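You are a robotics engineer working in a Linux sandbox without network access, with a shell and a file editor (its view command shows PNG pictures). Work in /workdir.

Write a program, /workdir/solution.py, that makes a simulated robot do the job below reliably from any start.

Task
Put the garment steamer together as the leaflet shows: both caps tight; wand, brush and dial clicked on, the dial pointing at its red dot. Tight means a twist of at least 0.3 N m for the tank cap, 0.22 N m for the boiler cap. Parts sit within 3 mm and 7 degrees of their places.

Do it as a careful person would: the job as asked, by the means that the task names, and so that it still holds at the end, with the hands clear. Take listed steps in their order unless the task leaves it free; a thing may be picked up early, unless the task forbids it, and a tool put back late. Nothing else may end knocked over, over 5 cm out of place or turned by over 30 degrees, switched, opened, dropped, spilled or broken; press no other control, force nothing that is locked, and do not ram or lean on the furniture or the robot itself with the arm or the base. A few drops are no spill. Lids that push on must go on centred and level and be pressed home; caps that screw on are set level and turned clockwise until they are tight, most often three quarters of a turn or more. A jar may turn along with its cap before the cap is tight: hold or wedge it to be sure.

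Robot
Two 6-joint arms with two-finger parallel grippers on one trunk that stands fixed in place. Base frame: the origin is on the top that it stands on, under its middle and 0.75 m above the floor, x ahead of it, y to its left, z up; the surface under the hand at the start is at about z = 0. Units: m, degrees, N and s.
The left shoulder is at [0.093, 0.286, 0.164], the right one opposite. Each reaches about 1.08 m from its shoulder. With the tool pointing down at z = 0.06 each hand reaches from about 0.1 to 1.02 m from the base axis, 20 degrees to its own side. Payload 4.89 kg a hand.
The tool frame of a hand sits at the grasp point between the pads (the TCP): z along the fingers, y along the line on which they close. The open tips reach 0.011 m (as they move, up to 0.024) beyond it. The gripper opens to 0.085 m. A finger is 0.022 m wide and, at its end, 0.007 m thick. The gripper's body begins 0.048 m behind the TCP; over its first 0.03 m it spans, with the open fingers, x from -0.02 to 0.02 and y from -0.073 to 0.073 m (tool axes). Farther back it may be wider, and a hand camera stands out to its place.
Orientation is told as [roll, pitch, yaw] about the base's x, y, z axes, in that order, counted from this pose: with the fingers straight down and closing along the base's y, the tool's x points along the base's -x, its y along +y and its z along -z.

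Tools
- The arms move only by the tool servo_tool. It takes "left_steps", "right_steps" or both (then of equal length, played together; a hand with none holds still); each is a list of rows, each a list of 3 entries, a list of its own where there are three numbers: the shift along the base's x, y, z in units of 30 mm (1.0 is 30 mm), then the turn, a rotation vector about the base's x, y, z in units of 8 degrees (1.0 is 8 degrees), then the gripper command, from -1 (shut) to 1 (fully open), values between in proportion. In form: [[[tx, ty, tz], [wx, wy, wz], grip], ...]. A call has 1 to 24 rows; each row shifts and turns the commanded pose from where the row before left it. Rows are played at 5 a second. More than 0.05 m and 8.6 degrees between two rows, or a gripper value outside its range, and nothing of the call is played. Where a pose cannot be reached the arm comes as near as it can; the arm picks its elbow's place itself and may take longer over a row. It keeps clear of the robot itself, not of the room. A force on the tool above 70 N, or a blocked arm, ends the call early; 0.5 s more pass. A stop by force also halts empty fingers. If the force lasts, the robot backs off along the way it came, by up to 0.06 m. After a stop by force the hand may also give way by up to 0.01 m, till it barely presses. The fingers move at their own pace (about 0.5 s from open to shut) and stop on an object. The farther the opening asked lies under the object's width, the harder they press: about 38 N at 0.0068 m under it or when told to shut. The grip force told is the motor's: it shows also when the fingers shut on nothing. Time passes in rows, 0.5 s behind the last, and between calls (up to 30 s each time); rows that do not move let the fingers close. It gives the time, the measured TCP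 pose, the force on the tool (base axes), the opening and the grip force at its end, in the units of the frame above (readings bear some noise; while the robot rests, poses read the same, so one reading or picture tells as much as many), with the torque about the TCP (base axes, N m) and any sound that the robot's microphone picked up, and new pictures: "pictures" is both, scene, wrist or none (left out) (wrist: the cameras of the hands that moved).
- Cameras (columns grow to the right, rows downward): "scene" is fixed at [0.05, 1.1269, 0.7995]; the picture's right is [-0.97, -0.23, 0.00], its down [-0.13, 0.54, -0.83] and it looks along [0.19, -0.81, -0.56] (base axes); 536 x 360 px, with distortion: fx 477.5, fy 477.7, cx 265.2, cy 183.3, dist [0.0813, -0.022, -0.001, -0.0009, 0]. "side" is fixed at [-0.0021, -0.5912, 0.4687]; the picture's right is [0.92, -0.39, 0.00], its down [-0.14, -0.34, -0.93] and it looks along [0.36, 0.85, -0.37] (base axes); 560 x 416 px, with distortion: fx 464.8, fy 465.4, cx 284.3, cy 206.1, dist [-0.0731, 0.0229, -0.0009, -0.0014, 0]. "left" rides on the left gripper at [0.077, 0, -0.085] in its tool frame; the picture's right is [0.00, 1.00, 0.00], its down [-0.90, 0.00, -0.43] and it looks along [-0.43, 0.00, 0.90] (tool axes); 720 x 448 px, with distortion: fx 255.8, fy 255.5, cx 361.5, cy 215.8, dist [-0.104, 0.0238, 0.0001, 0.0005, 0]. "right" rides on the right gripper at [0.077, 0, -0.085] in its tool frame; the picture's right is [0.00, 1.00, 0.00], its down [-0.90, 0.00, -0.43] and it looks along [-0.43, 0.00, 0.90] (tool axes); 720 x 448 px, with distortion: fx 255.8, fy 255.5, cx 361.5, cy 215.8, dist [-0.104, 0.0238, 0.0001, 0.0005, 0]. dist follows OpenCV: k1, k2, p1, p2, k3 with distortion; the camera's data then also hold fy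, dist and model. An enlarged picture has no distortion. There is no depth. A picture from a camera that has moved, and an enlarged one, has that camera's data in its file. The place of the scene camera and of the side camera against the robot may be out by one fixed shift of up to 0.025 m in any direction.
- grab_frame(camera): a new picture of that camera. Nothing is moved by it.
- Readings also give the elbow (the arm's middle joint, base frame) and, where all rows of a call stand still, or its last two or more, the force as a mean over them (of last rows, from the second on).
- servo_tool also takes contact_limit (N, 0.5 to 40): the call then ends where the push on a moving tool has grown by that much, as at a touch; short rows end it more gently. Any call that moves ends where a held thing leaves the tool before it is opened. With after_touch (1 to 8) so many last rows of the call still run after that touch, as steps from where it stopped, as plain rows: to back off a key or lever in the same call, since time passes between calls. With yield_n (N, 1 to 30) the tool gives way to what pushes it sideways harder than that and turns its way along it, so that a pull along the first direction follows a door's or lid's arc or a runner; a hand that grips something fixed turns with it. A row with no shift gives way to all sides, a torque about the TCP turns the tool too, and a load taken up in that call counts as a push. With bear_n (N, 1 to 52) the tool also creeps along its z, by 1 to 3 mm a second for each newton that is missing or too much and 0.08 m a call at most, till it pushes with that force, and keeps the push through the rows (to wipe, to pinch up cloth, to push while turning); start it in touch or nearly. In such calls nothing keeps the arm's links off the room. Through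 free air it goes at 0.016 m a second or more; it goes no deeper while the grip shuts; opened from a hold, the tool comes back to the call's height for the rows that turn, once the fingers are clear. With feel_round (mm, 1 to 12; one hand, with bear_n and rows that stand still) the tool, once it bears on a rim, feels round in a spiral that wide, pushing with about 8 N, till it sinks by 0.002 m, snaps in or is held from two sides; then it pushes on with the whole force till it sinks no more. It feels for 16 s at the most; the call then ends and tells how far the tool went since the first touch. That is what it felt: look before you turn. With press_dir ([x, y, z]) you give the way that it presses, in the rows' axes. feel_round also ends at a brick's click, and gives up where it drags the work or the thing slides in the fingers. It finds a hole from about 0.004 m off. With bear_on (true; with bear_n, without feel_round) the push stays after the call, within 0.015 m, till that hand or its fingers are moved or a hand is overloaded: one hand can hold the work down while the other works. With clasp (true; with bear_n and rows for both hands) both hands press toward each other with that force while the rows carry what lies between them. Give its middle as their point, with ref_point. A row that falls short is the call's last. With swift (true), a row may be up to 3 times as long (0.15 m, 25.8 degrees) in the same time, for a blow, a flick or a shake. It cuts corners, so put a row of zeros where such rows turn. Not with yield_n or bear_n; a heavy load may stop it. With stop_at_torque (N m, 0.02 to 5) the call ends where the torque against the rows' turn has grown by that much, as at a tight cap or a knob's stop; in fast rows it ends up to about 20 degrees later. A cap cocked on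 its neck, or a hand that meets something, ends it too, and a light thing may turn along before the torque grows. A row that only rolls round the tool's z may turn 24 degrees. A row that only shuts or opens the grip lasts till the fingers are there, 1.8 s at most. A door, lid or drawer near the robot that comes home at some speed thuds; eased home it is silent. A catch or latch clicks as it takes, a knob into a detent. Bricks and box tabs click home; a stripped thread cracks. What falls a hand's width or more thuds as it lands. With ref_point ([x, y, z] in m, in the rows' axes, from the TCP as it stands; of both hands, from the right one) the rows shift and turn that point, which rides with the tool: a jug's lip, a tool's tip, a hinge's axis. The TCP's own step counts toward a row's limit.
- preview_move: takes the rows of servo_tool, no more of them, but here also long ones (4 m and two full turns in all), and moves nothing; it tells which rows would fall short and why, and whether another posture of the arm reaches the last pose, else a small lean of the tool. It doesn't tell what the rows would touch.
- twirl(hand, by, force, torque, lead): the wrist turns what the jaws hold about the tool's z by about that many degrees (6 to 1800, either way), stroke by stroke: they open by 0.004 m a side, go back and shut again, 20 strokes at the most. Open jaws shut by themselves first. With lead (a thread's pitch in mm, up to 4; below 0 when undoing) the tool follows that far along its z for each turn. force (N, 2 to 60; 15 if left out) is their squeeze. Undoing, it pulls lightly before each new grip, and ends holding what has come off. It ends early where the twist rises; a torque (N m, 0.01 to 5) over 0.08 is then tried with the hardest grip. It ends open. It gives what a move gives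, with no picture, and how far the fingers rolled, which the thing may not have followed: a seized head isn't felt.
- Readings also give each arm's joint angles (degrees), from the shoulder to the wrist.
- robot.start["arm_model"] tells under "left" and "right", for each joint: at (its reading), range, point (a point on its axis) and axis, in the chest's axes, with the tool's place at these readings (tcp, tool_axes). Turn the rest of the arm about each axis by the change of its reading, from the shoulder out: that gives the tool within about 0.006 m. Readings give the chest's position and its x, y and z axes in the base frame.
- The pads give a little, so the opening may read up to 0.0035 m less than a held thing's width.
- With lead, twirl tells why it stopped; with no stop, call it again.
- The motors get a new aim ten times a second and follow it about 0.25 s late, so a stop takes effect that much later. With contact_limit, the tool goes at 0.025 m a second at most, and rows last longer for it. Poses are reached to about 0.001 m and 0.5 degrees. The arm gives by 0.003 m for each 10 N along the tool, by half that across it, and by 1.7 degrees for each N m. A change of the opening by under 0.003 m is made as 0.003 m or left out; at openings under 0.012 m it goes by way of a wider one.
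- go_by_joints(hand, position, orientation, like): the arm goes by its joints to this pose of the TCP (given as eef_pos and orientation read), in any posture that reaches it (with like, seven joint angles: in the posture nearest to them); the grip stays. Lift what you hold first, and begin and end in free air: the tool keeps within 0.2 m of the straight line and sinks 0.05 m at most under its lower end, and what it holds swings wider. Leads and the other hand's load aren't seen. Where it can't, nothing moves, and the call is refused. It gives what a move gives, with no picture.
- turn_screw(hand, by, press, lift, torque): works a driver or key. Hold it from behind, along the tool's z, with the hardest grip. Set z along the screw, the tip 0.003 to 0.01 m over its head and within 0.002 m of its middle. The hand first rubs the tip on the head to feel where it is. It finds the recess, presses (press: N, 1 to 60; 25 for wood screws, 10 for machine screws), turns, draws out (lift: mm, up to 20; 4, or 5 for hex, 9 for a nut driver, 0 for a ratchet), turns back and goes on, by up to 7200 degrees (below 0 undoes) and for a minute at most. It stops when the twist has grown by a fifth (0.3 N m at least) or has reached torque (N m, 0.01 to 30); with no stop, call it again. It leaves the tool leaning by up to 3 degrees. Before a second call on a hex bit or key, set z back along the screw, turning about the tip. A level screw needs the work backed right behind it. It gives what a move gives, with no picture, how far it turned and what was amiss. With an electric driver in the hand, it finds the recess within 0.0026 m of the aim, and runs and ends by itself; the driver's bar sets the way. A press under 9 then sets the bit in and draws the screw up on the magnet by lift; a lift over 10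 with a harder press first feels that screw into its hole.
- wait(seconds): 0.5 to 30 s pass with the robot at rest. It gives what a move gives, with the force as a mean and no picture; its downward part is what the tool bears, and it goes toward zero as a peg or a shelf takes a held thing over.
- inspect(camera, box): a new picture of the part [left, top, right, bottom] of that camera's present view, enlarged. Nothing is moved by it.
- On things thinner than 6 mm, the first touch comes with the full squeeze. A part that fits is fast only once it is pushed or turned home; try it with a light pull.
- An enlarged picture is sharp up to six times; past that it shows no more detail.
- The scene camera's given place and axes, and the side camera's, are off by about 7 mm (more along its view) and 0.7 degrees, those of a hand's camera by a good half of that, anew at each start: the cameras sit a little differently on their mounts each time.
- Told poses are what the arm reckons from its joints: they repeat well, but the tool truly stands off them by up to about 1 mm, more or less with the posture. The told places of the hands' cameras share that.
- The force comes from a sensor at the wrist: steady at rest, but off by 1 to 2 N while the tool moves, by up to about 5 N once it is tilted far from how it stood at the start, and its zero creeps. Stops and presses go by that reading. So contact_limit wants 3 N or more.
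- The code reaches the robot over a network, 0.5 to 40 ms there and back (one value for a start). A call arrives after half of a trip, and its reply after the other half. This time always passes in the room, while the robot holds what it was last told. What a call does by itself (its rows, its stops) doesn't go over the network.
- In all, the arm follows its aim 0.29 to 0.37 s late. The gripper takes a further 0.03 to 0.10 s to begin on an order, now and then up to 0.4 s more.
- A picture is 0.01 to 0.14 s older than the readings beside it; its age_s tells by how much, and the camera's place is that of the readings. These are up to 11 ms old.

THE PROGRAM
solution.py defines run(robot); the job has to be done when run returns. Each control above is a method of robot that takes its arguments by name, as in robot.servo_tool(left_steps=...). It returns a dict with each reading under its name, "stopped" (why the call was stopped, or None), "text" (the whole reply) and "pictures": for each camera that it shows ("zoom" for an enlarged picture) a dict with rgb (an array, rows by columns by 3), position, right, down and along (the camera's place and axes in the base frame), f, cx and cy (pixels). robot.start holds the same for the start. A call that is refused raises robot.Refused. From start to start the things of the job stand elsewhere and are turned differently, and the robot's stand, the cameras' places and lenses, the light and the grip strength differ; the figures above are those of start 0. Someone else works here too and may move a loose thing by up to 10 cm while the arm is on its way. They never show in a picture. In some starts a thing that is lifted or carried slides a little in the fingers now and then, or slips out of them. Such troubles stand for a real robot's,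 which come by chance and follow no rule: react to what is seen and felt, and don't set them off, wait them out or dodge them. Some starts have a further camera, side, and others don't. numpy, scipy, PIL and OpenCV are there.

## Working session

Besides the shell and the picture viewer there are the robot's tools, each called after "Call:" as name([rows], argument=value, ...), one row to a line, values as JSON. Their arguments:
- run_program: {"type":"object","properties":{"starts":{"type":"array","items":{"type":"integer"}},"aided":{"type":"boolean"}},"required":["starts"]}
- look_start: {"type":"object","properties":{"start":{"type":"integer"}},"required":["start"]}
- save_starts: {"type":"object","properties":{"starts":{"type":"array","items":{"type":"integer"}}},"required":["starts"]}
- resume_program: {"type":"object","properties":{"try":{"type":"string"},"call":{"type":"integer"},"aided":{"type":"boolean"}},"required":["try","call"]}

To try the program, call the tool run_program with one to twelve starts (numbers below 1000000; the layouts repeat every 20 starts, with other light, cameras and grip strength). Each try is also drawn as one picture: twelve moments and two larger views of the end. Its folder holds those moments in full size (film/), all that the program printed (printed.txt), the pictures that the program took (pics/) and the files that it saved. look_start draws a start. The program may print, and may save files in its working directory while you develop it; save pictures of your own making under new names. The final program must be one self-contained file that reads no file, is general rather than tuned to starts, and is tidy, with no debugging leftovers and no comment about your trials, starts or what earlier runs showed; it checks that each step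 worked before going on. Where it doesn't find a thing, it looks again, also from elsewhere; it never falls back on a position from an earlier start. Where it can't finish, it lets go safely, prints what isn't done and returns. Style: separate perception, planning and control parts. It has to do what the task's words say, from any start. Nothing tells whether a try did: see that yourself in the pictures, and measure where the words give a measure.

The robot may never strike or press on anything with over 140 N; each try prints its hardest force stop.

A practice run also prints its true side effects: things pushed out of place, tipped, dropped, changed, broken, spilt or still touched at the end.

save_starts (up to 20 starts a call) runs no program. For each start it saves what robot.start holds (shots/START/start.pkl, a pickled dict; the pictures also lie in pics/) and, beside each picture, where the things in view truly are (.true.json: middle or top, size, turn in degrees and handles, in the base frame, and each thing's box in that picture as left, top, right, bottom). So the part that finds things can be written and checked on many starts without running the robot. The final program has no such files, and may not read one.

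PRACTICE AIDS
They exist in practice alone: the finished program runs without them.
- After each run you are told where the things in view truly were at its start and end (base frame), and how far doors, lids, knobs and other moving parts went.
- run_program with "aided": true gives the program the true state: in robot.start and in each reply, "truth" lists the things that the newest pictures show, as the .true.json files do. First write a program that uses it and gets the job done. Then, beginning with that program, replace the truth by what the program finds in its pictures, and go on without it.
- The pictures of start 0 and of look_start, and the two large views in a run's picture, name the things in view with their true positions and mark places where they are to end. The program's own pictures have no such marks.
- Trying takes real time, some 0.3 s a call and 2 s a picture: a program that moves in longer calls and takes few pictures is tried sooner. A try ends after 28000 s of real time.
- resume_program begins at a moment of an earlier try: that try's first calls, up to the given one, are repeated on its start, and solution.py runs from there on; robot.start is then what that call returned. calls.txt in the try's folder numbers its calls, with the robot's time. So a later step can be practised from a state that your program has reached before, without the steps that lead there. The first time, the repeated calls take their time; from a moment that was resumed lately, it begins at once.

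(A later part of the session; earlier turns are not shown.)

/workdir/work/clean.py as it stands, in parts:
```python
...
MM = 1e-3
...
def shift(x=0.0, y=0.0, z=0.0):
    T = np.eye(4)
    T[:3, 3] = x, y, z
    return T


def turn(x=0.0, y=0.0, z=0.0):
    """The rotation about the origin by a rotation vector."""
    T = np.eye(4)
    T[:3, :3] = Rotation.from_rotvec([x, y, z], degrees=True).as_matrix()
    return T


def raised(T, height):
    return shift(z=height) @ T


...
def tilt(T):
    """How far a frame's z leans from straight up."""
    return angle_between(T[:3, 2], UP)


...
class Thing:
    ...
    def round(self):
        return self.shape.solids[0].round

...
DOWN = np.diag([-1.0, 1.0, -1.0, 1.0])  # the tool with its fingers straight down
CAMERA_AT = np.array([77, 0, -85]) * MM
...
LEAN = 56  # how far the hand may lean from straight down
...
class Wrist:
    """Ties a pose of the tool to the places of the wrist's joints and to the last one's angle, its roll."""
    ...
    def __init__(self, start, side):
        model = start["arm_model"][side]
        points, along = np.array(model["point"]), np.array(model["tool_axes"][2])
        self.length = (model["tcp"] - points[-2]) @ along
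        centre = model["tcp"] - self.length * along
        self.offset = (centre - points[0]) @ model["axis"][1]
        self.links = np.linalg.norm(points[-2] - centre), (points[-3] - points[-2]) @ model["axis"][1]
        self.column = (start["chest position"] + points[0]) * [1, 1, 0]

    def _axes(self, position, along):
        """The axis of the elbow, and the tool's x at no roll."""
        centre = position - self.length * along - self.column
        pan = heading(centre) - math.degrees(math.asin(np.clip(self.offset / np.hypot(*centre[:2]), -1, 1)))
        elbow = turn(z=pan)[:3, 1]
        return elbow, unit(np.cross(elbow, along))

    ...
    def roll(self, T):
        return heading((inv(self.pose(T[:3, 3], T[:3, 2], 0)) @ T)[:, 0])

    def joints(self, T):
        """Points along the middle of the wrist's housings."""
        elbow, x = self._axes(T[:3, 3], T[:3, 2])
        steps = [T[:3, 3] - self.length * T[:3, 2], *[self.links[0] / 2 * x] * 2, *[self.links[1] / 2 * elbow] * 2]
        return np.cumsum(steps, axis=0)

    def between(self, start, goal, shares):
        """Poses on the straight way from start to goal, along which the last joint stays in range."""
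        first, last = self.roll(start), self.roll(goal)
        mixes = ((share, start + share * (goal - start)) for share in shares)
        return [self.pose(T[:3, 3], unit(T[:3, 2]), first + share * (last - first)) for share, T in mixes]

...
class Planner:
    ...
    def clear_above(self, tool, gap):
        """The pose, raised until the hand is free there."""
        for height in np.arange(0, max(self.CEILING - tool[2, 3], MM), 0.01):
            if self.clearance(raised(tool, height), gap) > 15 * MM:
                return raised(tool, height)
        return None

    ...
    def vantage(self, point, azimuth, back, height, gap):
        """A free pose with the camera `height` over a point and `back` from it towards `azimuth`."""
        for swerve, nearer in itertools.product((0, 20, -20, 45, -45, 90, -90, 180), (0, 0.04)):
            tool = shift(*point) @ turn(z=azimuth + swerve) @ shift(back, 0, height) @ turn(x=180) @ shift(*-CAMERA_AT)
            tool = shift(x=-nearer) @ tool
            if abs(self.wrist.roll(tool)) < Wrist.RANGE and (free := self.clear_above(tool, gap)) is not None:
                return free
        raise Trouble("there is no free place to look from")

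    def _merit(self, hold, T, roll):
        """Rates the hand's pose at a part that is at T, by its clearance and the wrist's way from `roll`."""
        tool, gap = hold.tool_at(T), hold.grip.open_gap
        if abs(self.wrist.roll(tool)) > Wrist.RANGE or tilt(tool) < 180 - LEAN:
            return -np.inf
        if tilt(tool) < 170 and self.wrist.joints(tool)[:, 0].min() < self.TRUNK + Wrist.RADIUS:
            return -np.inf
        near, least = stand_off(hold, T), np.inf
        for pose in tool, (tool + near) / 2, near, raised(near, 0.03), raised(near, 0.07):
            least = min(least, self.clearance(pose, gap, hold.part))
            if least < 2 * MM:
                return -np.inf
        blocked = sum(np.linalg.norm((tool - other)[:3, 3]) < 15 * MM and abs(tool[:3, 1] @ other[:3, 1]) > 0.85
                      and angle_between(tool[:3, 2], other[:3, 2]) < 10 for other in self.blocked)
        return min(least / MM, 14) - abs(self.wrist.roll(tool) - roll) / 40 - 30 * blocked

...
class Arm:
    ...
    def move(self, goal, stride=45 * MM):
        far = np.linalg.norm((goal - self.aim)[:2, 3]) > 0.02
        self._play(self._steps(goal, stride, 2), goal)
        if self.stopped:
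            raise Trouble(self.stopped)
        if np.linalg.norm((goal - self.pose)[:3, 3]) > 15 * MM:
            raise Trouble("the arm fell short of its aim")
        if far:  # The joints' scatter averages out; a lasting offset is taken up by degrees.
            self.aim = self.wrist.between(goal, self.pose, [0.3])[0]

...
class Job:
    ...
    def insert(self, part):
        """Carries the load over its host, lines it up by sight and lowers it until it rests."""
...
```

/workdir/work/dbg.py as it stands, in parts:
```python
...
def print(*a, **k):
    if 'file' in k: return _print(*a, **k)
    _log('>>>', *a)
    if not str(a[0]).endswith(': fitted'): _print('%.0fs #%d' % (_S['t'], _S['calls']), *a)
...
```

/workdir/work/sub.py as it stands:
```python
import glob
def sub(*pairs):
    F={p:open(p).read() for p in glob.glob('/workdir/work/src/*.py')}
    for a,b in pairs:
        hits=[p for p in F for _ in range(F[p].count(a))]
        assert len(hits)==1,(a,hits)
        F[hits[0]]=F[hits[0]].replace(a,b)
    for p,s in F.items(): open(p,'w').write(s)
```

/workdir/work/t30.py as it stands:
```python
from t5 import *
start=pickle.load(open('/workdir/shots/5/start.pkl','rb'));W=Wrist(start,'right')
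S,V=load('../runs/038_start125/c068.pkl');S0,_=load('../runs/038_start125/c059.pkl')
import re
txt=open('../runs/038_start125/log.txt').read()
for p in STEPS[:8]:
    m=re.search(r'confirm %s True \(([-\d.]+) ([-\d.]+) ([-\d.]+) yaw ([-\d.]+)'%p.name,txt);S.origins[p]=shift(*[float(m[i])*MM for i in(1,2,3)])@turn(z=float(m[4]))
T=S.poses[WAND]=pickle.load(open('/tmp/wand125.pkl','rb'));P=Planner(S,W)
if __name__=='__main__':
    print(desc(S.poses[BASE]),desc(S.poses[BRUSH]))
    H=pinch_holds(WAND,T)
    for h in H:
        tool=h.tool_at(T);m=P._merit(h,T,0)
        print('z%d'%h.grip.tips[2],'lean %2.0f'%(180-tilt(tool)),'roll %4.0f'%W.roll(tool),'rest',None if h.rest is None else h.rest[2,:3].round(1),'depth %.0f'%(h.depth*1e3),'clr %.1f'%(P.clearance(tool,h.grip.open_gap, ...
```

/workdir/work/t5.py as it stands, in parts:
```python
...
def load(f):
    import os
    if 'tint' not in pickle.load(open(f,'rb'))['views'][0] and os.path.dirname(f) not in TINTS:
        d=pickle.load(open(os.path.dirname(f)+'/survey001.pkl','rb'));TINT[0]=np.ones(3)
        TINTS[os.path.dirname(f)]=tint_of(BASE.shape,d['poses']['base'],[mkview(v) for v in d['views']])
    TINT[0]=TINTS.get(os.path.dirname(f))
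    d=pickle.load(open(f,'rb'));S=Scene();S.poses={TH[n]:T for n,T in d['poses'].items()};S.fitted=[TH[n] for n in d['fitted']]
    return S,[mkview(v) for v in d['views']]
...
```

```bash
cd /workdir/work; cat src/c_scene*; cat build.sh; cat dbg.py; cat bdrop.sh; cat drop.py
```

```text
PLAY = (0.7, 0.7, 0.5, 0, 0, 0.7)  # how far a fitted part may stand off its seat, in mm and degrees
BASE_SPREAD = (5, 5, 0, 0, 0, 3)  # how far the base may stand from where it was first found
FREE_SPIN = 10  # how far a round part may be turned from where it is believed to point
FLOORS = (3 * MM, 50 * MM)  # heights at which a part may lie: on the bench or a tray, and on the base


class Scene:
    """Where the things are believed to be, which are already fitted, and what the hand holds."""

    def __init__(self):
        self.poses, self.origins, self.fitted, self.load = {}, {}, [], None

    def bodies(self, *without):
        things = [(thing.shape, T) for thing, T in self.poses.items() if thing not in without]
        return things + [(thing.holder, T) for thing, T in self.origins.items() if thing.holder]

    def seat(self, part):
        return self.poses[part.host] @ part.on_host

    def put(self, thing, T):
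        """Notes a thing's pose. The base and all that is fitted to it move as one."""
        if thing in self.fitted:
            return self.put(thing.host, T @ inv(thing.on_host))
        self.poses[thing] = T
        for part in self.fitted:
            self.poses[part] = self.seat(part)

    def forget(self, part):
        self.poses.pop(part, None)

    def lose_load(self):
        self.forget(self.load.part)
        self.load = None

    def misfit(self, part, T):
        """A pose against the part's seat: mm aside, mm above, and degrees tilted and turned."""
        local = inv(self.seat(part)) @ T
        turned = abs(heading(local[:, 0])) if part.marks else 0
        return np.hypot(*local[:2, 3]) / MM, local[2, 3] / MM, tilt(local), turned

    def ready_for(self, part):
        return part.host is BASE or part.host in self.fitted

    def engaged(self, part, T):
        """Whether the part has gone on as far as it does before it is fastened."""
        if not self.ready_for(part):
            return False
        aside, above, tilted, turned = self.misfit(part, T)
        return aside < 2.8 and -3 < above < part.loose + 2.5 and tilted < 6 and (part.round or turned < 6)

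    def aligned(self, part, T):
        """Whether the part is engaged and points the right way."""
        return self.engaged(part, T) and self.misfit(part, T)[3] < 5

    def _settle(self, part, guess, views, widest):
        """Refines a loose part's pose; one that is nearly upright is taken to lean only on good evidence."""
        fitting = functools.partial(measure, part.shape, views=views, others=self.bodies(part), widest=widest)
        plain = levelled(guess, part.shape.middle) if tilt(guess) < 20 else guess
        spin = FREE_SPIN if part.round else 3
        leaning = (fitting(guess, spread=(3, 3, 3, lean, lean, spin)) for lean in (5,))
        return plainest(fitting(plain, spread=(3, 3, 3, 0, 0, spin)), leaning)

    def confirm(self, part, views):
        """Measures a loose part near its believed pose; forgets it unless the last view shows it there."""
        self.poses[part] = self._settle(part, self.poses[part], views, 2).pose
        if agreement(part.shape, self.poses[part], views[-1:], self.bodies(part)) < CONVINCING:
            self.forget(part)
        return part in self.poses

    def confirm_host(self, host, views):
        """Measures the steamer as a whole and then its host part; tells whether the last view shows it."""
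        whole, others = assembly(len(self.fitted)), self.bodies(BASE, *self.fitted)
        fitting = functools.partial(measure, whole, views=views, others=others)
        guess = raised(self.poses[BASE], -self.poses[BASE][2, 3])
        dragged = (fitting(guess @ turn(z=angle), spread=(6, 6, 1, 0, 0, 4), widest=4) for angle in (0, -7, -14))
        T = plainest(fitting(guess, spread=(3, 3, 1, 0, 0, 2)), dragged).pose
        if agreement(whole, T, views[-1:], others) < CONVINCING:
            return False
        self.put(BASE, T)
        self.put(host, measure(host.shape, self.poses[host], views, self.bodies(host), PLAY, 1).pose)
        return True

    def confirm_seated(self, part, views):
        """Whether the views show the part home on its host."""
        self.poses[part] = self.seat(part)
        self.confirm_host(part.host, views)
        self.poses[part] = self.seat(part)
        if self.confirm(part, views) and part.round and part.marks:
            self.face(part, views[-1:])
            self.confirm(part, views)
        T = self.poses.get(part)
        return T is not None and self.engaged(part, T) and self.misfit(part, T)[1] < 2.2

    def face(self, part, views):
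        """Tells the part's front from its back if the views allow; returns how clearly they show its marks."""
        contrast, self.poses[part] = facing(part.marks, self.poses[part], views, self.bodies(part))
        return contrast

    def measure_load(self, view, gap):
        """Notes how the load sits in the fingers: it may have rolled, slid down or swung."""
        load, tool = self.load, view.hand[0][1]
        squashed = tool @ np.diag([1, min(1, gap / (load.grip.width * MM)) if load.grip.soft else 1, 1, 1])
        bare = copy.copy(view)
        bare.hand = view.hand[:1]
        spin = (FREE_SPIN if load.part.round else 1) if load.part.marks and load.rest is None else 0
        pinch = shift(z=tip_reach(load.grip.held_gap) - load.depth / 2)

        def measured(downs, swings, spread, widest=2):
            for down, swing in itertools.product(downs, swings):
                guess = squashed @ pinch @ shift(z=down * MM) @ turn(y=swing) @ inv(pinch) @ load.pose
                yield measure(load.part.shape, guess, [bare], [], (*spread, spin), widest, axes=tool)

        best = best_of(measured([0], [0], (0.7, 0.3, 0, 0, 0), 1))
        best = plainest(best, measured((0, 4, 8, 13), [0], (2, 0.4, 4, 0, 0)))
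        best = plainest(best, measured((0, 5), (-6, 0, 6), (2, 0.4, 4, 0, 3)))
        if best.score < LIKELY + 0.1:
            best = plainest(best, measured([0], (-45, -30, -15, 15, 30, 45), (2, 0.4, 4, 0, 6), 3))
        if best.score > LIKELY:
            load.pose = inv(squashed) @ best.pose

    def calibrate(self, views):
        """Fits the base and the camera's mount together; returns the mount's correction, or None."""
        told = views[0].pose
        for _ in range(2):
            self.put(BASE, fit(BASE.shape, self.poses[BASE], views, [], BASE_SPREAD, BLURS, mount_spread=MOUNT_SPREAD))
        agreed = all(agreement(BASE.shape, self.poses[BASE], [view], []) > CONVINCING for view in views[-4:])
        return inv(told) @ views[0].pose if agreed else None

    def find_base(self, views):
        """Looks for the base in views whose cameras may still be a little off."""
        whole = assembly(len(self.fitted))
        best = best_of(measure(whole, guess, [copy.copy(view) for view in views], [], BASE_SPREAD, 4,
                               mount_spread=MOUNT_SPREAD)
                       for _, guess in Planes(views, 3).candidates(whole, np.eye(4), 3))
        if best.score > LIKELY:
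            self.put(BASE, best.pose)
        return best.score > LIKELY

    def find_parts(self, views, wanted):
        """Checks each loose part's place against the views, and looks for those that are not there.

        The wanted part may have fallen, so it is looked for in every way that it can lie.
        """
        loose = [part for part in STEPS if part not in self.fitted and not (self.load and self.load.part is part)]
        for part in loose:
            if part in self.poses and self._judge(part, self.poses[part], views).score < LIKELY:
                self.forget(part)
        planes = Planes(views, 1.5)
        for part in sorted(loose, key=lambda part: part is wanted):
            if part not in self.poses:
                upright = [guess for _, guess in planes.candidates(part.shape, shift(z=FLOORS[0]), 4)]
                if part is not wanted:
                    best = best_of(self._judge(part, guess, views) for guess in upright)
                else:
                    best = self._pick(part, upright + self._fallen(part, planes), views)
                    if best.score < LIKELY + 0.1:
                        best = best_of([best, self._pick(part, self._leaning(part, planes), views)])
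                if best.score > LIKELY:
                    self.poses[part] = best.pose

    def _fallen(self, part, planes):
        """Guesses at a part that lies on the level, or has fallen onto its seat."""
        rests = [raised(rest, floor) for floor in FLOORS for rest in part.rests][1:]
        guesses = [guess for rest in rests for _, guess in planes.candidates(part.shape, rest, 6)]
        for height in np.arange(0, part.entry, 7) * MM if self.ready_for(part) else ():
            leans = [turn(z=angle) @ turn(x=lean) for lean in (15, 35) for angle in range(0, 360, 45) if part.grip.soft]
            guesses += [self.seat(part) @ shift(z=height) @ lean for lean in (np.eye(4), *leans)]
        return guesses

    def _leaning(self, part, planes):
        """Guesses at a part that leans on something, at any angle."""
        spins = [0] if part.round else range(0, 360, 30)
        leans = [turn(y=lean) @ turn(z=spin) for lean in range(30, 180, 30) for spin in spins]
        rests = [raised(lean, FLOORS[0] - part.shape.lowest(lean)) for lean in leans]
        return [guess for _, guess in ranked(f for rest in rests for f in planes.candidates(part.shape, rest, 4))[:24]]

    def _pick(self, part, guesses, views):
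        """The best of the guesses at a fallen part."""
        findings = ranked(self._judge(part, guess, views) for guess in guesses)
        propped = (self._judge(part, self._propped(part, T, views), views) for _, T in findings[:4])
        return plainest(best_of(findings), propped)

    def _propped(self, part, guess, views):
        """The guess refined for a part that may lie higher and askew, on top of another."""
        fitting = functools.partial(measure, part.shape, views=views, others=self.bodies(part), widest=4)
        return best_of(fitting(raised(guess, height), spread=(4, 4, 6, 8, 8, 5)) for height in (0, 8 * MM)).pose

    def _judge(self, part, guess, views):
        """Refines a guess and rates it; a pose inside another thing counts for nothing."""
        score, T = self._settle(part, guess, views, 3)
        points = apply(T, part.shape.skin)
        inside = any((other.shape.distance(apply(inv(pose), points)) < -2 * MM).mean() > 0.05
                     for other, pose in self.poses.items() if other is not part)
        return Finding(0 if inside and not self.engaged(part, T) else score, T)
#!/bin/bash
cd /workdir/work/src
cat a_model.py b_product.py c_percept.py c_search.py c_scene.py d_plan.py e_control.py f_job.py > ../clean.py
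if [ "$1" = clean ]; then cp ../clean.py /workdir/solution.py; else cat ../clean.py ../dbg.py > /workdir/solution.py; fi
cd /workdir; python3 -m py_compile solution.py && wc -l work/clean.py; rm -rf __pycache__


# ---- practice-only logging ----
import pickle as _pk, time as _time, traceback as _tb
_LOG = open("log.txt", "w", buffering=1)
_S = dict(t=0, truth={}, n=0, calls=0)
_NAME = {'base': 'steamer base', 'dial': 'steam dial', 'filter': 'filter cartridge', 'wand': 'steam wand', 'brush': 'fabric brush'}
def _log(*a): print("%6.1f #%d" % (_S['t'], _S['calls']), *a, file=_LOG)
def _d(T): return '(%.1f %.1f %.1f yaw %.1f tilt %.1f)' % (*(T[:3, 3] * 1e3), heading(T[:, 0]), angle_between(T[:3, 2], UP))
def _true(th):
    t = _S['truth'].get(_NAME.get(th.name, th.name))
    return '' if not t else 'TRUE %s yaw %s tilt %s z %s' % (t['centre'], t['yaw'], t['tilt'], t['foot_top_z'])
class _Proxy:
    def __init__(s, r): s._r = r; s.start = r.start; s.Refused = r.Refused
    def __getattr__(s, name):
        def call(**kw):
            r = getattr(s._r, name)(**kw); _S['calls'] += 1
            _S['t'] = r.get('t', _S['t'])
            if 'truth' in r and name == 'inspect': _S['truth'] = {t['name']: t for t in r['truth']}
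            if name in ('servo_tool', 'twirl') and 'left_steps' not in kw:
                extra = ' | '.join(l[:110] for l in r['text'].split('\n') if l and not l.startswith(('left_', 'right_', 'chest', 't:', 'right joints', 'truth')))
                opt = {k: v for k, v in kw.items() if k != 'right_steps'}
                _log('    .', name[:5], len(kw.get('right_steps', [])), opt or '', np.round(np.array(r['right_eef_pos']) * 1e3, 1).tolist(), r['right_orientation'], 'F', r['right_ft_force'], 'Tz', r['right_wrist_torque'][2], 'gap', round(r['right_finger_gap'] * 1e3, 1), r['right_gripper_force'], extra)
            return r
        return call
def _overlay(name, shape, T, v, others):
    im = v.rgb[:, :, ::-1].copy(); m = EdgeMatch(v, shape, T, others)
    if len(m.points) > 3:
        m.measure(T, 0.35 * MM)
        for u, g in zip(v.pixels(m.world), m.support().max(1)): cv2.circle(im, tuple(np.round(u * 16).astype(int).tolist()), 16, (0, int(255 * g), int(255 * (1 - g))), -1, cv2.LINE_AA, 4)
    _S['n'] += 1; cv2.imwrite('o%03d_%s.jpg' % (_S['n'], name.replace(' ', '_')), im); return _S['n']
def _slim(v):
    return dict(tint=_S['job'].camera.tint, png=cv2.imencode('.jpg', v.rgb, [1, 97])[1], pose=v.pose, focal=v.focal, centre=v.centre, tool=v.hand[0][1], gap=_S['job'].arm.gap, held=[(next(p.name for p in STEPS if p.shape is sh), T) for sh, T in v.hand[1:]])
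def _wrap(cls, name, after):
    f = getattr(cls, name)
    def g(self, *a, **k):
        before = dict(self.poses) if cls is Scene else None
        load = self.load.pose if cls is Scene and self.load else None
        r = f(self, *a, **k); after(self, r, before, load, *a); return r
    setattr(cls, name, g)
def _confirm(s, r, before, load, th, views, *a):
    _pk.dump(dict(views=[_slim(v) for v in views], poses={t.name: T for t, T in before.items()}, fitted=[t.name for t in s.fitted]), open('c%03d.pkl' % (_S['n'] + 1), 'wb'))
    T = s.poses.get(th, before[th]); n = _overlay(th.name, th.shape, T, views[-1], s.bodies(th))
    _log('confirm', th.name, r, _d(T), [round(float(agreement(th.shape, T, [v], s.bodies(th))), 2) for v in views], 'o%d' % n, _true(th), np.round(s.misfit(th, T), 1).tolist() if th.host in s.poses and th in s.poses and s.misfit(th, T)[0] < 10 else '')
def _load(s, r, before, load, view, gap):
    p = s.load.part; tool = view.hand[0][1]; T = tool @ np.diag([1, min(1, gap / (s.load.grip.width * MM)) if s.load.grip.soft else 1, 1, 1]) @ s.load.pose
    b = copy.copy(view); b.hand = view.hand[:1]
    n = _overlay('held ' + p.name, p.shape, T, b, []); e = s.load.pose @ inv(load)
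    _log('load', p.name, round(float(agreement(p.shape, T, [b], [])), 2), 'moved', np.round((s.load.pose - load)[:3, 3] * 1e3, 1).tolist(), 'rot', rotation_vector(e).round(1).tolist(), 'depth %.1f' % (s.load.depth * 1e3), _d(tool @ s.load.pose), 'o%d' % n, _true(p))
def _parts(s, r, before, load, views, *a):
    _S['n'] += 1; _pk.dump(dict(views=[_slim(v) for v in views], poses={t.name: T for t, T in before.items()}, fitted=[t.name for t in s.fitted]), open('survey%03d.pkl' % _S['n'], 'wb'))
    _log('survey', _S['n'], 'missing:', [p.name for p in STEPS if p not in s.poses])
    for p in STEPS:
        if p in s.poses and s.poses[p] is not before.get(p): _log('  found', p.name, _d(s.poses[p]), round(float(s._judge(p, s.poses[p], views)[0]), 2))
def _host(s, r, before, load, th, views):
    _pk.dump(dict(views=[_slim(v) for v in views], poses={t.name: T for t, T in before.items()}, fitted=[t.name for t in s.fitted]), open('c%03d.pkl' % (_S['n'] + 1), 'wb'))
    W, o = assembly(len(s.fitted)), s.bodies(BASE, *s.fitted); n = _overlay('host', W, s.poses[BASE], views[-1], o)
    _log('host', th.name, r, _d(s.poses[th]), [round(float(agreement(W, s.poses[BASE], [v], o)), 2) for v in views], 'o%d' % n, _true(th))
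_wrap(Scene, 'confirm_host', _host); _wrap(Scene, 'confirm', _confirm); _wrap(Scene, 'measure_load', _load); _wrap(Scene, 'find_parts', _parts)
_wrap(Scene, 'calibrate', lambda s, r, *a: _log('calibrate', _d(s.poses[BASE]), None if r is None else ((r[:3, 3] * 1e3).round(1).tolist(), Rotation.from_matrix(r[:3, :3]).as_rotvec(degrees=True).round(2).tolist())))
_wrap(Scene, 'find_base', lambda s, r, *a: _log('find_base', r, _d(s.poses[BASE]) if r else ''))
def _face(s, r, before, load, p, views):
    _S['n'] += 1; _pk.dump(dict(views=[_slim(v) for v in views], poses={t.name: T for t, T in before.items()}, fitted=[t.name for t in s.fitted]), open('c%03d.pkl' % _S['n'], 'wb'))
    _log('face', p.name, _d(s.poses[p]), 'c%d' % _S['n'], 'contrast %.2f back %.2f' % (r, mark_contrast(p.marks, s.poses[p] @ turn(z=180), views, s.bodies(p))))
_wrap(Scene, 'face', _face)
_measure = measure; _S['m'] = []
def measure(*a, **k):
    r = _measure(*a, **k); _S['m'] = _S['m'][-8:] + [r]; return r
_init = Job.__init__
def _job_init(self, robot): _init(self, robot); _S['job'] = self
Job.__init__ = _job_init
_print = print
def print(*a, **k):
    if 'file' in k: return _print(*a, **k)
    _log('>>>', *a)
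    if not str(a[0]).endswith(': fitted'): _print('%.0fs #%d' % (_S['t'], _S['calls']), *a)
_run = run
def run(robot):
    try: _run(_Proxy(robot))
    except Exception: _log(_tb.format_exc()); raise
#!/bin/bash
# bdrop.sh "list of names" n      or   bdrop.sh resume RUN CALL [nsteps]
cd /workdir/work; ./build.sh
cat drop.py >> ../solution.py
if [ "$1" = resume ]; then echo "NSTEPS=${4:-1}
def run(robot): _resume(robot,'/workdir/runs/$2/state_$3.pkl')" >> ../solution.py; else echo "DROPS=$1; NDROPS=$2" >> ../solution.py; fi

# ---- practice-only: drop parts on the way ----
_go = Job.go
def _state(job):
    s = job.scene
    _pk.dump(dict(poses={t.name: T for t, T in s.poses.items()}, origins={t.name: T for t, T in s.origins.items()}, fitted=[t.name for t in s.fitted], tint=job.camera.tint, mount=job.camera.mount, start={k: v for k, v in job.arm.robot.start.items() if k != 'truth'}, opening=job.arm.opening), open('state_%d.pkl' % _S['calls'], 'wb'))
def go(self, goal):
    if 'rng' not in _S:
        _S['rng'] = np.random.default_rng(int(self.arm.robot.start['pictures']['right']['rgb'].sum()))
        _S['drops'] = [str(n) for n in _S['rng'].choice(DROPS, NDROPS, replace=False)]
    load = self.scene.load
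    if load and load.part.name in _S['drops']:
        _S['drops'].remove(load.part.name)
        way = self.planner.route(self.arm.aim, goal, self.arm.gap)
        a = self.arm.aim
        if np.linalg.norm((way[0] - a)[:2, 3]) < 0.003: a = way.pop(0); self.arm.move(a)
        self.arm.move(self.arm.wrist.between(a, way[0], [_S['rng'].uniform(.1, 1)])[0])
        shut = self.arm.opening
        self.arm.set_opening((load.grip.width + 3) * MM); self.arm.set_opening(shut)
        _state(self); print('DROPPED', load.part.name, _d(self.arm.pose @ load.pose))
        self.check_grip()
    return _go(self, goal)
Job.go = go
_hold = Planner.hold
def hold(self, part, *a):
    t = _time.time(); h = _hold(self, part, *a); T = self.scene.poses[part]
    if h is None or h.grip is not part.grip: _log('hold', part.name, _d(T), None if h is None else ('lean %.0f rest %s depth %.0f' % (180 - tilt(h.tool_at(T)), None if h.rest is None else round(tilt(h.rest)), h.depth / MM)), '%.0fs' % (_time.time() - t))
    return h
Planner.hold = hold
def _resume(robot, f):
    d = _pk.load(open(f, 'rb')); TH = {t.name: t for t in (BASE, *STEPS)}; P = _Proxy(robot); P.start = d['start']
    job = Job(P); s = job.scene; job.arm._read(robot.start); job.arm.opening = d['opening']
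    s.poses = {TH[n]: T for n, T in d['poses'].items()}; s.origins = {TH[n]: T for n, T in d['origins'].items()}
    s.fitted = [TH[n] for n in d['fitted']]; job.camera.mount = d['mount']; job.camera.tint = d.get('tint', np.ones(3)); job.calibrated = True; _S['rng'] = 0; _S['drops'] = []
    try:
        for part in STEPS[len(s.fitted):][:NSTEPS]: job.persist(job.install, part); _print(part.name, 'fitted')
    except Trouble as t: print('Stopped', t)
    except Exception: _log(_tb.format_exc()); raise
    job.withdraw()
```

```bash
cd /workdir/work; cp -r src src_v7; python3 -c "
import pickle,glob,numpy as np
d=pickle.load(open('/workdir/runs/039_start121/state_150.pkl','rb'))
s=d['start']
np.set_printoptions(precision=4,suppress=True)
m=s['arm_model']['right']
for k,v in m.items(): print(k,np.array(v))
print(s['chest position'])
"; grep -n "fell short" -B2 /workdir/runs/042*/log.txt | cut -c1-220 | head -20; cat t10.py | head -40; cat t38.py; cat t34.py
```

```text
at [37.77  3.62  0.   86.46 90.04 90.24 37.8 ]
range [[-170.  170.]
 [ -95.  112.]
 [   0.    0.]
 [   2.  164.]
 [ -66.  273.]
 [-170.  170.]
 [-175.  175.]]
point [[ 0.06   -0.42    0.    ]
 [-0.0245 -0.3109  0.    ]
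 [-0.0245 -0.3109  0.    ]
 [ 0.0769 -0.398   0.4242]
 [ 0.3868 -0.158   0.4236]
 [ 0.309  -0.0576  0.4236]
 [ 0.3883  0.0033  0.3236]]
axis [[ 0.      0.      1.    ]
 [-0.6124  0.7905  0.    ]
 [ 0.      0.      0.    ]
 [-0.6124  0.7905  0.    ]
 [ 0.6124 -0.7905  0.    ]
 [-0.7905 -0.6124  0.0006]
 [ 0.002  -0.0037 -1.    ]]
slides [False False False False False False False]
tcp [0.3886 0.0028 0.1815]
tool_axes [[-1.      0.0006 -0.002 ]
 [ 0.0006  1.     -0.0037]
 [ 0.002  -0.0037 -1.    ]]
[-0.0001, 0.0001, 0.1639]
10- 298.9 #13 hold water tank (420.4 318.0 28.3 yaw -88.8 tilt 60.0) None 11s
11- 331.7 #14     . servo 11  [470.4, 320.5, 279.9] [0.2, -0.3, 0.7] F [-0.4, -0.3, 0.2] Tz 0.01 gap 43.5 0.0 right hand out of reach, approached as far as the arm can: row 10 (row 10: joint 3 at its end (1 is at the sho
12: 331.7 #14 >>> water tank: the arm fell short of its aim
--
14- 333.0 #15 hold water tank (420.4 318.0 28.3 yaw -88.8 tilt 60.0) None 12s
15- 346.5 #16     . servo 5  [469.4, 318.4, 119.9] [0.4, -0.6, 1.7] F [0.3, 0.1, 0.6] Tz -0.02 gap 43.5 0.1 
16: 346.5 #16 >>> water tank: the arm fell short of its aim
--
18- 349.0 #17 hold water tank (420.4 318.0 28.3 yaw -88.8 tilt 60.0) None 12s
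19- 361.7 #18     . servo 1  [469.6, 320.3, 118.9] [0.4, -0.6, 2.7] F [0.0, -0.1, 0.1] Tz 0.01 gap 43.5 0.1 
20: 361.7 #18 >>> water tank: the arm fell short of its aim
--
22- 364.1 #19 hold water tank (420.4 318.0 28.3 yaw -88.8 tilt 60.0) None 12s
23- 376.6 #20     . servo 1  [469.3, 320.7, 118.1] [0.4, -0.6, 3.7] F [-0.1, -0.5, 0.4] Tz -0.01 gap 43.5 0.1 
24: 376.6 #20 >>> water tank: the arm fell short of its aim
--
26- 379.0 #21 hold water tank (420.4 318.0 28.3 yaw -88.8 tilt 60.0) None 12s
27- 391.6 #22     . servo 1  [469.4, 321.8, 117.8] [0.4, -0.2, 4.7] F [-0.2, 0.0, 0.4] Tz 0.01 gap 43.5 0.0 
28: 391.6 #22 >>> water tank: the arm fell short of its aim
--
import sys
sel=sys.argv[1:];sys.argv=sys.argv[:1]
exec(open('/workdir/work/t5.py').read().split("if __name__")[0])
import pickle
start=pickle.load(open('/workdir/shots/18/start.pkl','rb'))
W=Wrist(start,'right')
ORIG={TRAP:(245,328),RING:(219,-90),BOILER_CAP:(287,-90),DIAL:(211,282),TANK:(415,300),FILTER:(330,326),TANK_CAP:(285,280),WAND:(427,-90),BRUSH:(358,-90)}
def scene_for(part,rng):
    S=Scene();S.poses[BASE]=shift(rng.uniform(.2,.32),rng.uniform(.07,.13))@turn(z=rng.uniform(0,360))
    for p in STEPS:
        T=shift(ORIG[p][0]*MM,ORIG[p][1]*MM,4*MM)@turn(z=-90)
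        if STEPS.index(p)<=STEPS.index(part): S.origins[p]=T
        if STEPS.index(p)<STEPS.index(part): S.fitted.append(p);S.poses[p]=S.seat(p)
        else: S.poses[p]=T
    return S
def case(part,k,seed):
    rng=np.random.default_rng(seed);S=scene_for(part,rng);P=Planner(S,W);rest=part.rests[k]
    while True:
        T=shift(rng.uniform(.17,.48),rng.uniform(-.05,.25))@turn(z=rng.uniform(0,360))@shift(*-apply(rest,part.shape.middle)[:2])@rest
        if P._room(apply(raised(T,.012),part.shape.skin),part)>.004: break
    S.poses[part]=T;return S,P
for part in STEPS:
    if not part.pinches or (sel and part.name not in sel): continue
    for k,rest in enumerate(part.rests):
        if k==0 or (part.round and k>2) or (k==1 and part.holder): continue
        out=[];t=time.time()
        for seed in range(8):
            S,P=case(part,k,seed);seq=''
            for i in range(4):
                h=P.hold(part,shift(.3,0,.2)@DOWN)
                if h is None: seq+='X';break
                if h.rest is None: seq+='f' if h.grip is part.grip else 'F%d'%(h.depth*1e3);break
                L=P.landing(h,S.poses[part]);seq+='s' if tilt(L)>1 else 'H' if part.holder and np.allclose(L[:,3],S.origins[part][:,3]) else 'u';S.poses[part]=L
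            out.append(seq)
        print(part.name,k,'up',rest[2,:3].round(2),out,'%.0fs'%(time.time()-t),flush=True)
import sys;sys.argv=['x']
from t34 import *
for run in ('039_start120','039_start127'):
    S,V,P,W=case(run,WAND);t=time.time();print(plan(S,P,WAND),time.time()-t)
S,V,P,W=case('039_start121',TANK);S.poses[TANK]=pickle.load(open('/tmp/tank121.pkl','rb'));t=time.time();print(plan(S,P,TANK),time.time()-t)
from t30 import *
t=time.time();print(plan(S,P,WAND),time.time()-t)
from t5 import *
import re,glob
def case(run,part,n=None):
    d='../runs/'+run;txt=open(d+'/log.txt').read()
    start=pickle.load(open('/workdir/shots/%d/start.pkl'%(int(run.split('start')[1])%20),'rb'));W=Wrist(start,'right')
    n=n or int(re.findall(r'confirm %s True .*? o(\d+)'%part.name,txt)[-1]);S,V=load(d+'/c%03d.pkl'%n);S.confirm(part,V)
    for p in STEPS[:STEPS.index(part)+1]:
        m=re.search(r'confirm %s True \(([-\d.]+) ([-\d.]+) ([-\d.]+) yaw ([-\d.]+)'%p.name,txt);S.origins[p]=shift(*[float(m[i])*MM for i in(1,2,3)])@turn(z=float(m[4]))
    return S,V,Planner(S,W),W
def report(S,P,W,part):
    T=S.poses[part]
    for h in pinch_holds(part,T):
        tool=h.tool_at(T);m=P._merit(h,T,0);g=h.grip.open_gap
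        pts=apply(tool,gripper(g).skin);cam=apply(tool,CAMERA_BODY.skin)
        print(h.grip.tips,'lean %2.0f'%(180-tilt(tool)),'roll %4.0f'%W.roll(tool),'rest',None if h.rest is None else h.rest[2,:3].round(1),'depth %.0f'%(h.depth*1e3),'fingers %.1f cam %.1f joints %.1f'%(P._room(pts,part)*1e3,P._room(cam,part)*1e3,(P._room(W.joints(tool),None)-W.RADIUS)*1e3),'x %.0f'%(W.joints(tool)[:,0].min()*1e3),'merit %.1f'%m,m>-np.inf and P._leads_on(h,T))
if __name__=='__main__':
    ims=[]
    for run in ('039_start120','039_start127'):
        S,V,P,W=case(run,WAND);print(run,desc(S.poses[WAND]));report(S,P,W,WAND);ims.append(overlay(WAND.shape,S.poses[WAND],V[-1],[],1))
    cv2.imwrite('/tmp/m.png',np.concatenate(ims,1))

def plan(S,P,part):
    seq=[]
    for i in range(4):
        h=P.hold(part,shift(.3,0,.2)@DOWN)
        if h is None: seq.append('X');break
        tag='%s l%.0f d%.0f'%(h.grip.tips,180-tilt(h.tool_at(S.poses[part])),h.depth*1e3)
        if h.rest is None: seq.append(tag+' fit');break
        L=P.landing(h,S.poses[part]);seq.append(tag+' -> '+desc(L));S.poses[part]=L
    return seq
```

```bash
cd /workdir/work; python3 - <<'E'
from sub import sub
sub(('''        self.column = (start["chest position"] + points[0]) * [1, 1, 0]
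''','''        self.shoulder = start["chest position"] + points[0]
        self.column = self.shoulder * [1, 1, 0]
        self.span = np.linalg.norm(np.cross(np.diff(points[2:5], axis=0), model["axis"][1]), axis=1).sum()
'''),
('''    def between(self, start, goal, shares):''','''    def admits(self, T):
        """Whether the arm reaches the pose with a bent elbow, and with its last joint in range."""
        stretch = np.cross(self.joints(T)[-1] - self.shoulder, self._axes(T[:3, 3], T[:3, 2])[0])
        return np.linalg.norm(stretch) < self.span - 10 * MM and abs(self.roll(T)) < self.RANGE

    def between(self, start, goal, shares):'''),
('''        for swerve, nearer in itertools.product((0, 20, -20, 45, -45, 90, -90, 180), (0, 0.04)):
            tool = shift(*point) @ turn(z=azimuth + swerve) @ shift(back, 0, height) @ turn(x=180) @ shift(*-CAMERA_AT)
            tool = shift(x=-nearer) @ tool
            if abs(self.wrist.roll(tool)) < Wrist.RANGE and (free := self.clear_above(tool, gap)) is not None:
                return free
''','''        for swerve, nearer in itertools.product((0, 20, -20, 45, -45, 90, -90, 135, -135, 180), (0, 0.04)):
            camera = shift(*point) @ turn(z=azimuth + swerve) @ shift(back, 0, height) @ turn(x=180)
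            tool = self.clear_above(shift(x=-nearer) @ camera @ shift(*-CAMERA_AT), gap)
            if tool is not None and self.wrist.admits(tool) and self.wrist.admits(raised(tool, 0.2 - tool[2, 3])):
                return tool
'''),
('''        if abs(self.wrist.roll(tool)) > Wrist.RANGE or tilt(tool) < 180 - LEAN:
            return -np.inf
''','''        if tilt(tool) < 180 - LEAN or not self.wrist.admits(raised(tool, 0.12)):
            return -np.inf
'''),
('''        if np.linalg.norm((goal - self.pose)[:3, 3]) > 15 * MM:
            raise''','''        if np.linalg.norm((goal - self.pose)[:3, 3]) > 15 * MM:
            self.aim = self.pose
            raise'''))
E
./build.sh; cat > /tmp/r.py <<'E'
import sys;sys.argv=['x']
sys.path.insert(0,'/workdir/work')
from t5 import *
import glob
s=pickle.load(open('/workdir/runs/039_start121/state_150.pkl','rb'))['start']
W=Wrist(s,'right');print(W.span)
def st(T): return np.linalg.norm(np.cross(W.joints(T)[-1]-W.shoulder,W._axes(T[:3,3],T[:3,2])[0]))
print(st(shift(.4704,.3205,.2799)@DOWN))
# max stretch in logs of normal runs
import re
for d in sorted(glob.glob('/workdir/runs/03[48]_start*')):
    n=int(d.split('start')[1]);
    try: s=pickle.load(open('/workdir/shots/%d/start.pkl'%(n%20),'rb'))
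    except Exception as e: print(d,'no shot');continue
    W=Wrist(s,'right');mx=0;low=0
    for l in open(d+'/log.txt'):
        m=re.search(r'\. servo \d+ .*?\[([-\d.]+), ([-\d.]+), ([-\d.]+)\] \[([-\d.]+), ([-\d.]+), ([-\d.]+)\] F',l)
        if m:
            v=[float(x) for x in m.groups()];T=shift(*np.array(v[:3])*MM);T[:3,:3]=Rotation.from_euler('xyz',v[3:],degrees=True).as_matrix();T=T@DOWN
            mx=max(mx,st(T))
            if v[2]<80: low=max(low,st(raised(T,.12)))
    print(d[-12:],W.shoulder.round(3),'%.3f %.3f'%(mx,low))
E
python3 /tmp/r.py
```

```text
1738 work/clean.py
0.8169831130185022
0.8183118644758169
034_start107 [ 0.06  -0.42   0.164] 0.739 0.701
034_start108 [ 0.06  -0.42   0.164] 0.768 0.742
034_start109 [ 0.06  -0.42   0.164] 0.794 0.744
034_start110 [ 0.06  -0.42   0.164] 0.753 0.744
034_start111 [ 0.06  -0.42   0.164] 0.741 0.661
034_start112 [ 0.06  -0.42   0.164] 0.752 0.743
034_start113 [ 0.06  -0.42   0.164] 0.751 0.743
034_start114 [ 0.06  -0.42   0.164] 0.752 0.743
034_start115 [ 0.06  -0.42   0.164] 0.795 0.744
034_start116 [ 0.06  -0.42   0.164] 0.757 0.744
034_start117 [ 0.06  -0.42   0.164] 0.741 0.701
034_start118 [ 0.06  -0.42   0.164] 0.741 0.711
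038_start119 [ 0.06  -0.42   0.164] 0.781 0.712
038_start120 [ 0.06  -0.42   0.164] 0.778 0.743
038_start121 [ 0.06  -0.42   0.164] 0.750 0.743
038_start122 [ 0.06  -0.42   0.164] 0.751 0.743
038_start123 [ 0.06  -0.42   0.164] 0.788 0.744
038_start124 [ 0.06  -0.42   0.164] 0.767 0.743
038_start125 [ 0.06  -0.42   0.164] 0.754 0.743
038_start126 [ 0.06  -0.42   0.164] 0.804 0.745
038_start127 [ 0.06  -0.42   0.164] 0.741 0.700
038_start128 [ 0.06  -0.42   0.164] 0.751 0.743
038_start129 [ 0.06  -0.42   0.164] 0.771 0.744
038_start130 [ 0.06  -0.42   0.164] 0.751 0.741
```

```bash
cd /workdir/work; python3 - <<'E'
from sub import sub
sub(('''            if tool is not None and self.wrist.admits(tool) and self.wrist.admits(raised(tool, 0.2 - tool[2, 3])):
''','''            if tool is not None and self.wrist.admits(raised(tool, max(self.TRAVEL - tool[2, 3], 0))):
'''),
('''not self.wrist.admits(raised(tool, 0.12)):''','''not self.wrist.admits(raised(tool, max(self.TRAVEL - tool[2, 3], 0))):'''),
('''    CEILING = 0.38
''','''    TRAVEL = 0.2      # the height to which the hand must be able to rise wherever it goes
    CEILING = 0.38
'''))
sub(('''not self.wrist.admits(raised(tool, max(self.TRAVEL - tool[2, 3], 0))):''','''not self._reachable(tool):'''),
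('''self.wrist.admits(raised(tool, max(self.TRAVEL - tool[2, 3], 0))):
                return tool''','''self._reachable(tool):
                return tool'''),
('''    def clear_above(self, tool, gap):''','''    def _reachable(self, tool):
        return self.wrist.admits(raised(tool, max(self.TRAVEL - tool[2, 3], 0)))

    def clear_above(self, tool, gap):'''))
E
./bdrop.sh resume 039_start121 150
```

```text
1742 work/clean.py
```

Call:
resume_program(try="039_start121", call=150)

```text
start 121: the program ran to its end; ended at 475 s after 33 calls; force stops 0; side effects: none; picture: runs/043_start121/film.png
truly, at the start (base frame, m): steamer base middle [0.322, 0.104, 0.036], turned 71.0 degrees; limescale trap middle [0.245, 0.328, 0.032], turned -90.0 degrees; seal ring middle [0.221, -0.084, 0.008], turned -92.0 degrees; water tank middle [0.415, 0.3, 0.045], turned -90.0 degrees; filter cartridge middle [0.33, 0.326, 0.039], turned -90.0 degrees; boiler cap middle [0.293, -0.086, 0.022], turned -92.0 degrees; steam dial middle [0.211, 0.282, 0.012], turned -140.0 degrees; tank cap middle [0.285, 0.28, 0.02], turned -90.0 degrees; steam wand middle [0.429, -0.09, 0.072], turned -92.0 degrees; fabric brush middle [0.361, -0.088, 0.013], turned -92.0 degrees; front flap middle [0.575, 0.523, 0.379], turned to 0.0 degrees (shut 0.0, open 90.0); front flap middle [0.57, 0.533, 0.295], turned to 0.0 degrees (shut 0.0, open 90.0); front flap middle [0.569, 0.506, 0.462], turned to 0.0 degrees (shut 0.0, open 90.0); front flap middle [0.572, 0.537, 0.211], turned to 0.0 degrees (shut 0.0, open 90.0); front flap middle [0.569, 0.498, 0.546], turned to 0.0 degrees (shut 0.0, open 90.0); front flap middle [0.578, 0.54, 0.127], turned to 0.0 degrees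 (shut 0.0, open 90.0)
truly, at the end (base frame, m): steamer base middle [0.321, 0.104, 0.036], turned 72.0 degrees; seal ring middle [0.305, 0.124, 0.054], turned -39.0 degrees; water tank middle [0.417, 0.354, 0.049], turned -88.0 degrees; filter cartridge middle [0.33, 0.326, 0.039], turned -90.0 degrees; boiler cap middle [0.304, 0.124, 0.075], turned -40.0 degrees; steam dial middle [0.364, 0.137, 0.059], turned 71.0 degrees; tank cap middle [0.285, 0.28, 0.02], turned -90.0 degrees; steam wand middle [0.429, -0.09, 0.072], turned -92.0 degrees; fabric brush middle [0.361, -0.088, 0.013], turned -92.0 degrees; front flap middle [0.572, 0.537, 0.211], turned to 0.0 degrees (shut 0.0, open 90.0); front flap middle [0.57, 0.533, 0.295], turned to 0.0 degrees (shut 0.0, open 90.0); front flap middle [0.579, 0.165, 0.127], turned to 0.0 degrees (shut 0.0, open 90.0); tank tray middle [0.325, 0.3, 0.012], turned -90.0 degrees; front flap middle [0.575, 0.523, 0.379], turned to 0.0 degrees (shut 0.0, open 90.0); front flap middle [0.578, 0.54, 0.127], turned to 0.0 degrees (shut 0.0, open 90.0); front flap middle [0.573, 0.166, 0.043], turned to 0.0 degrees (shut 0.0, open 90.0)
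truly, parts that move: front flap turns from 0 (shut) to 90 (open) degrees: 0 at the start, 0 to 0 on the way, 0 at the end; front flap turns from 0 (shut) to 90 (open) degrees: 0 at the start, 0 to 0 on the way, 0 at the end; front flap turns from 0 (shut) to 90 (open) degrees: 0 at the start, 0 to 0 on the way, 0 at the end; front flap turns from 0 (shut) to 90 (open) degrees: 0 at the start, 0 to 0 on the way, 0 at the end; front flap turns from 0 (shut) to 90 (open) degrees: 0 at the start, 0 to 0 on the way, 0 at the end; front flap turns from 0 (shut) to 90 (open) degrees: 0 at the start, 0 to 0 on the way, 0 at the end; front flap turns from 0 (shut) to 90 (open) degrees: 0 at the start, 0 to 0 on the way, 0 at the end; front flap turns from 0 (shut) to 90 (open) degrees: 0 at the start, 0 to 0 on the way, 0 at the end
333s #16 water tank: it cannot be reached
358s #19 water tank: it cannot be reached
383s #22 water tank: it cannot be reached
408s #25 water tank: it cannot be reached
432s #28 water tank: it cannot be reached
461s #31 water tank: it cannot be reached
474s #32 Stopped gave up on the water tank
```

```bash
cd /workdir/work; ./build.sh; rm -rf src_v7; cp -r src src_v7
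```

```text
1742 work/clean.py
```

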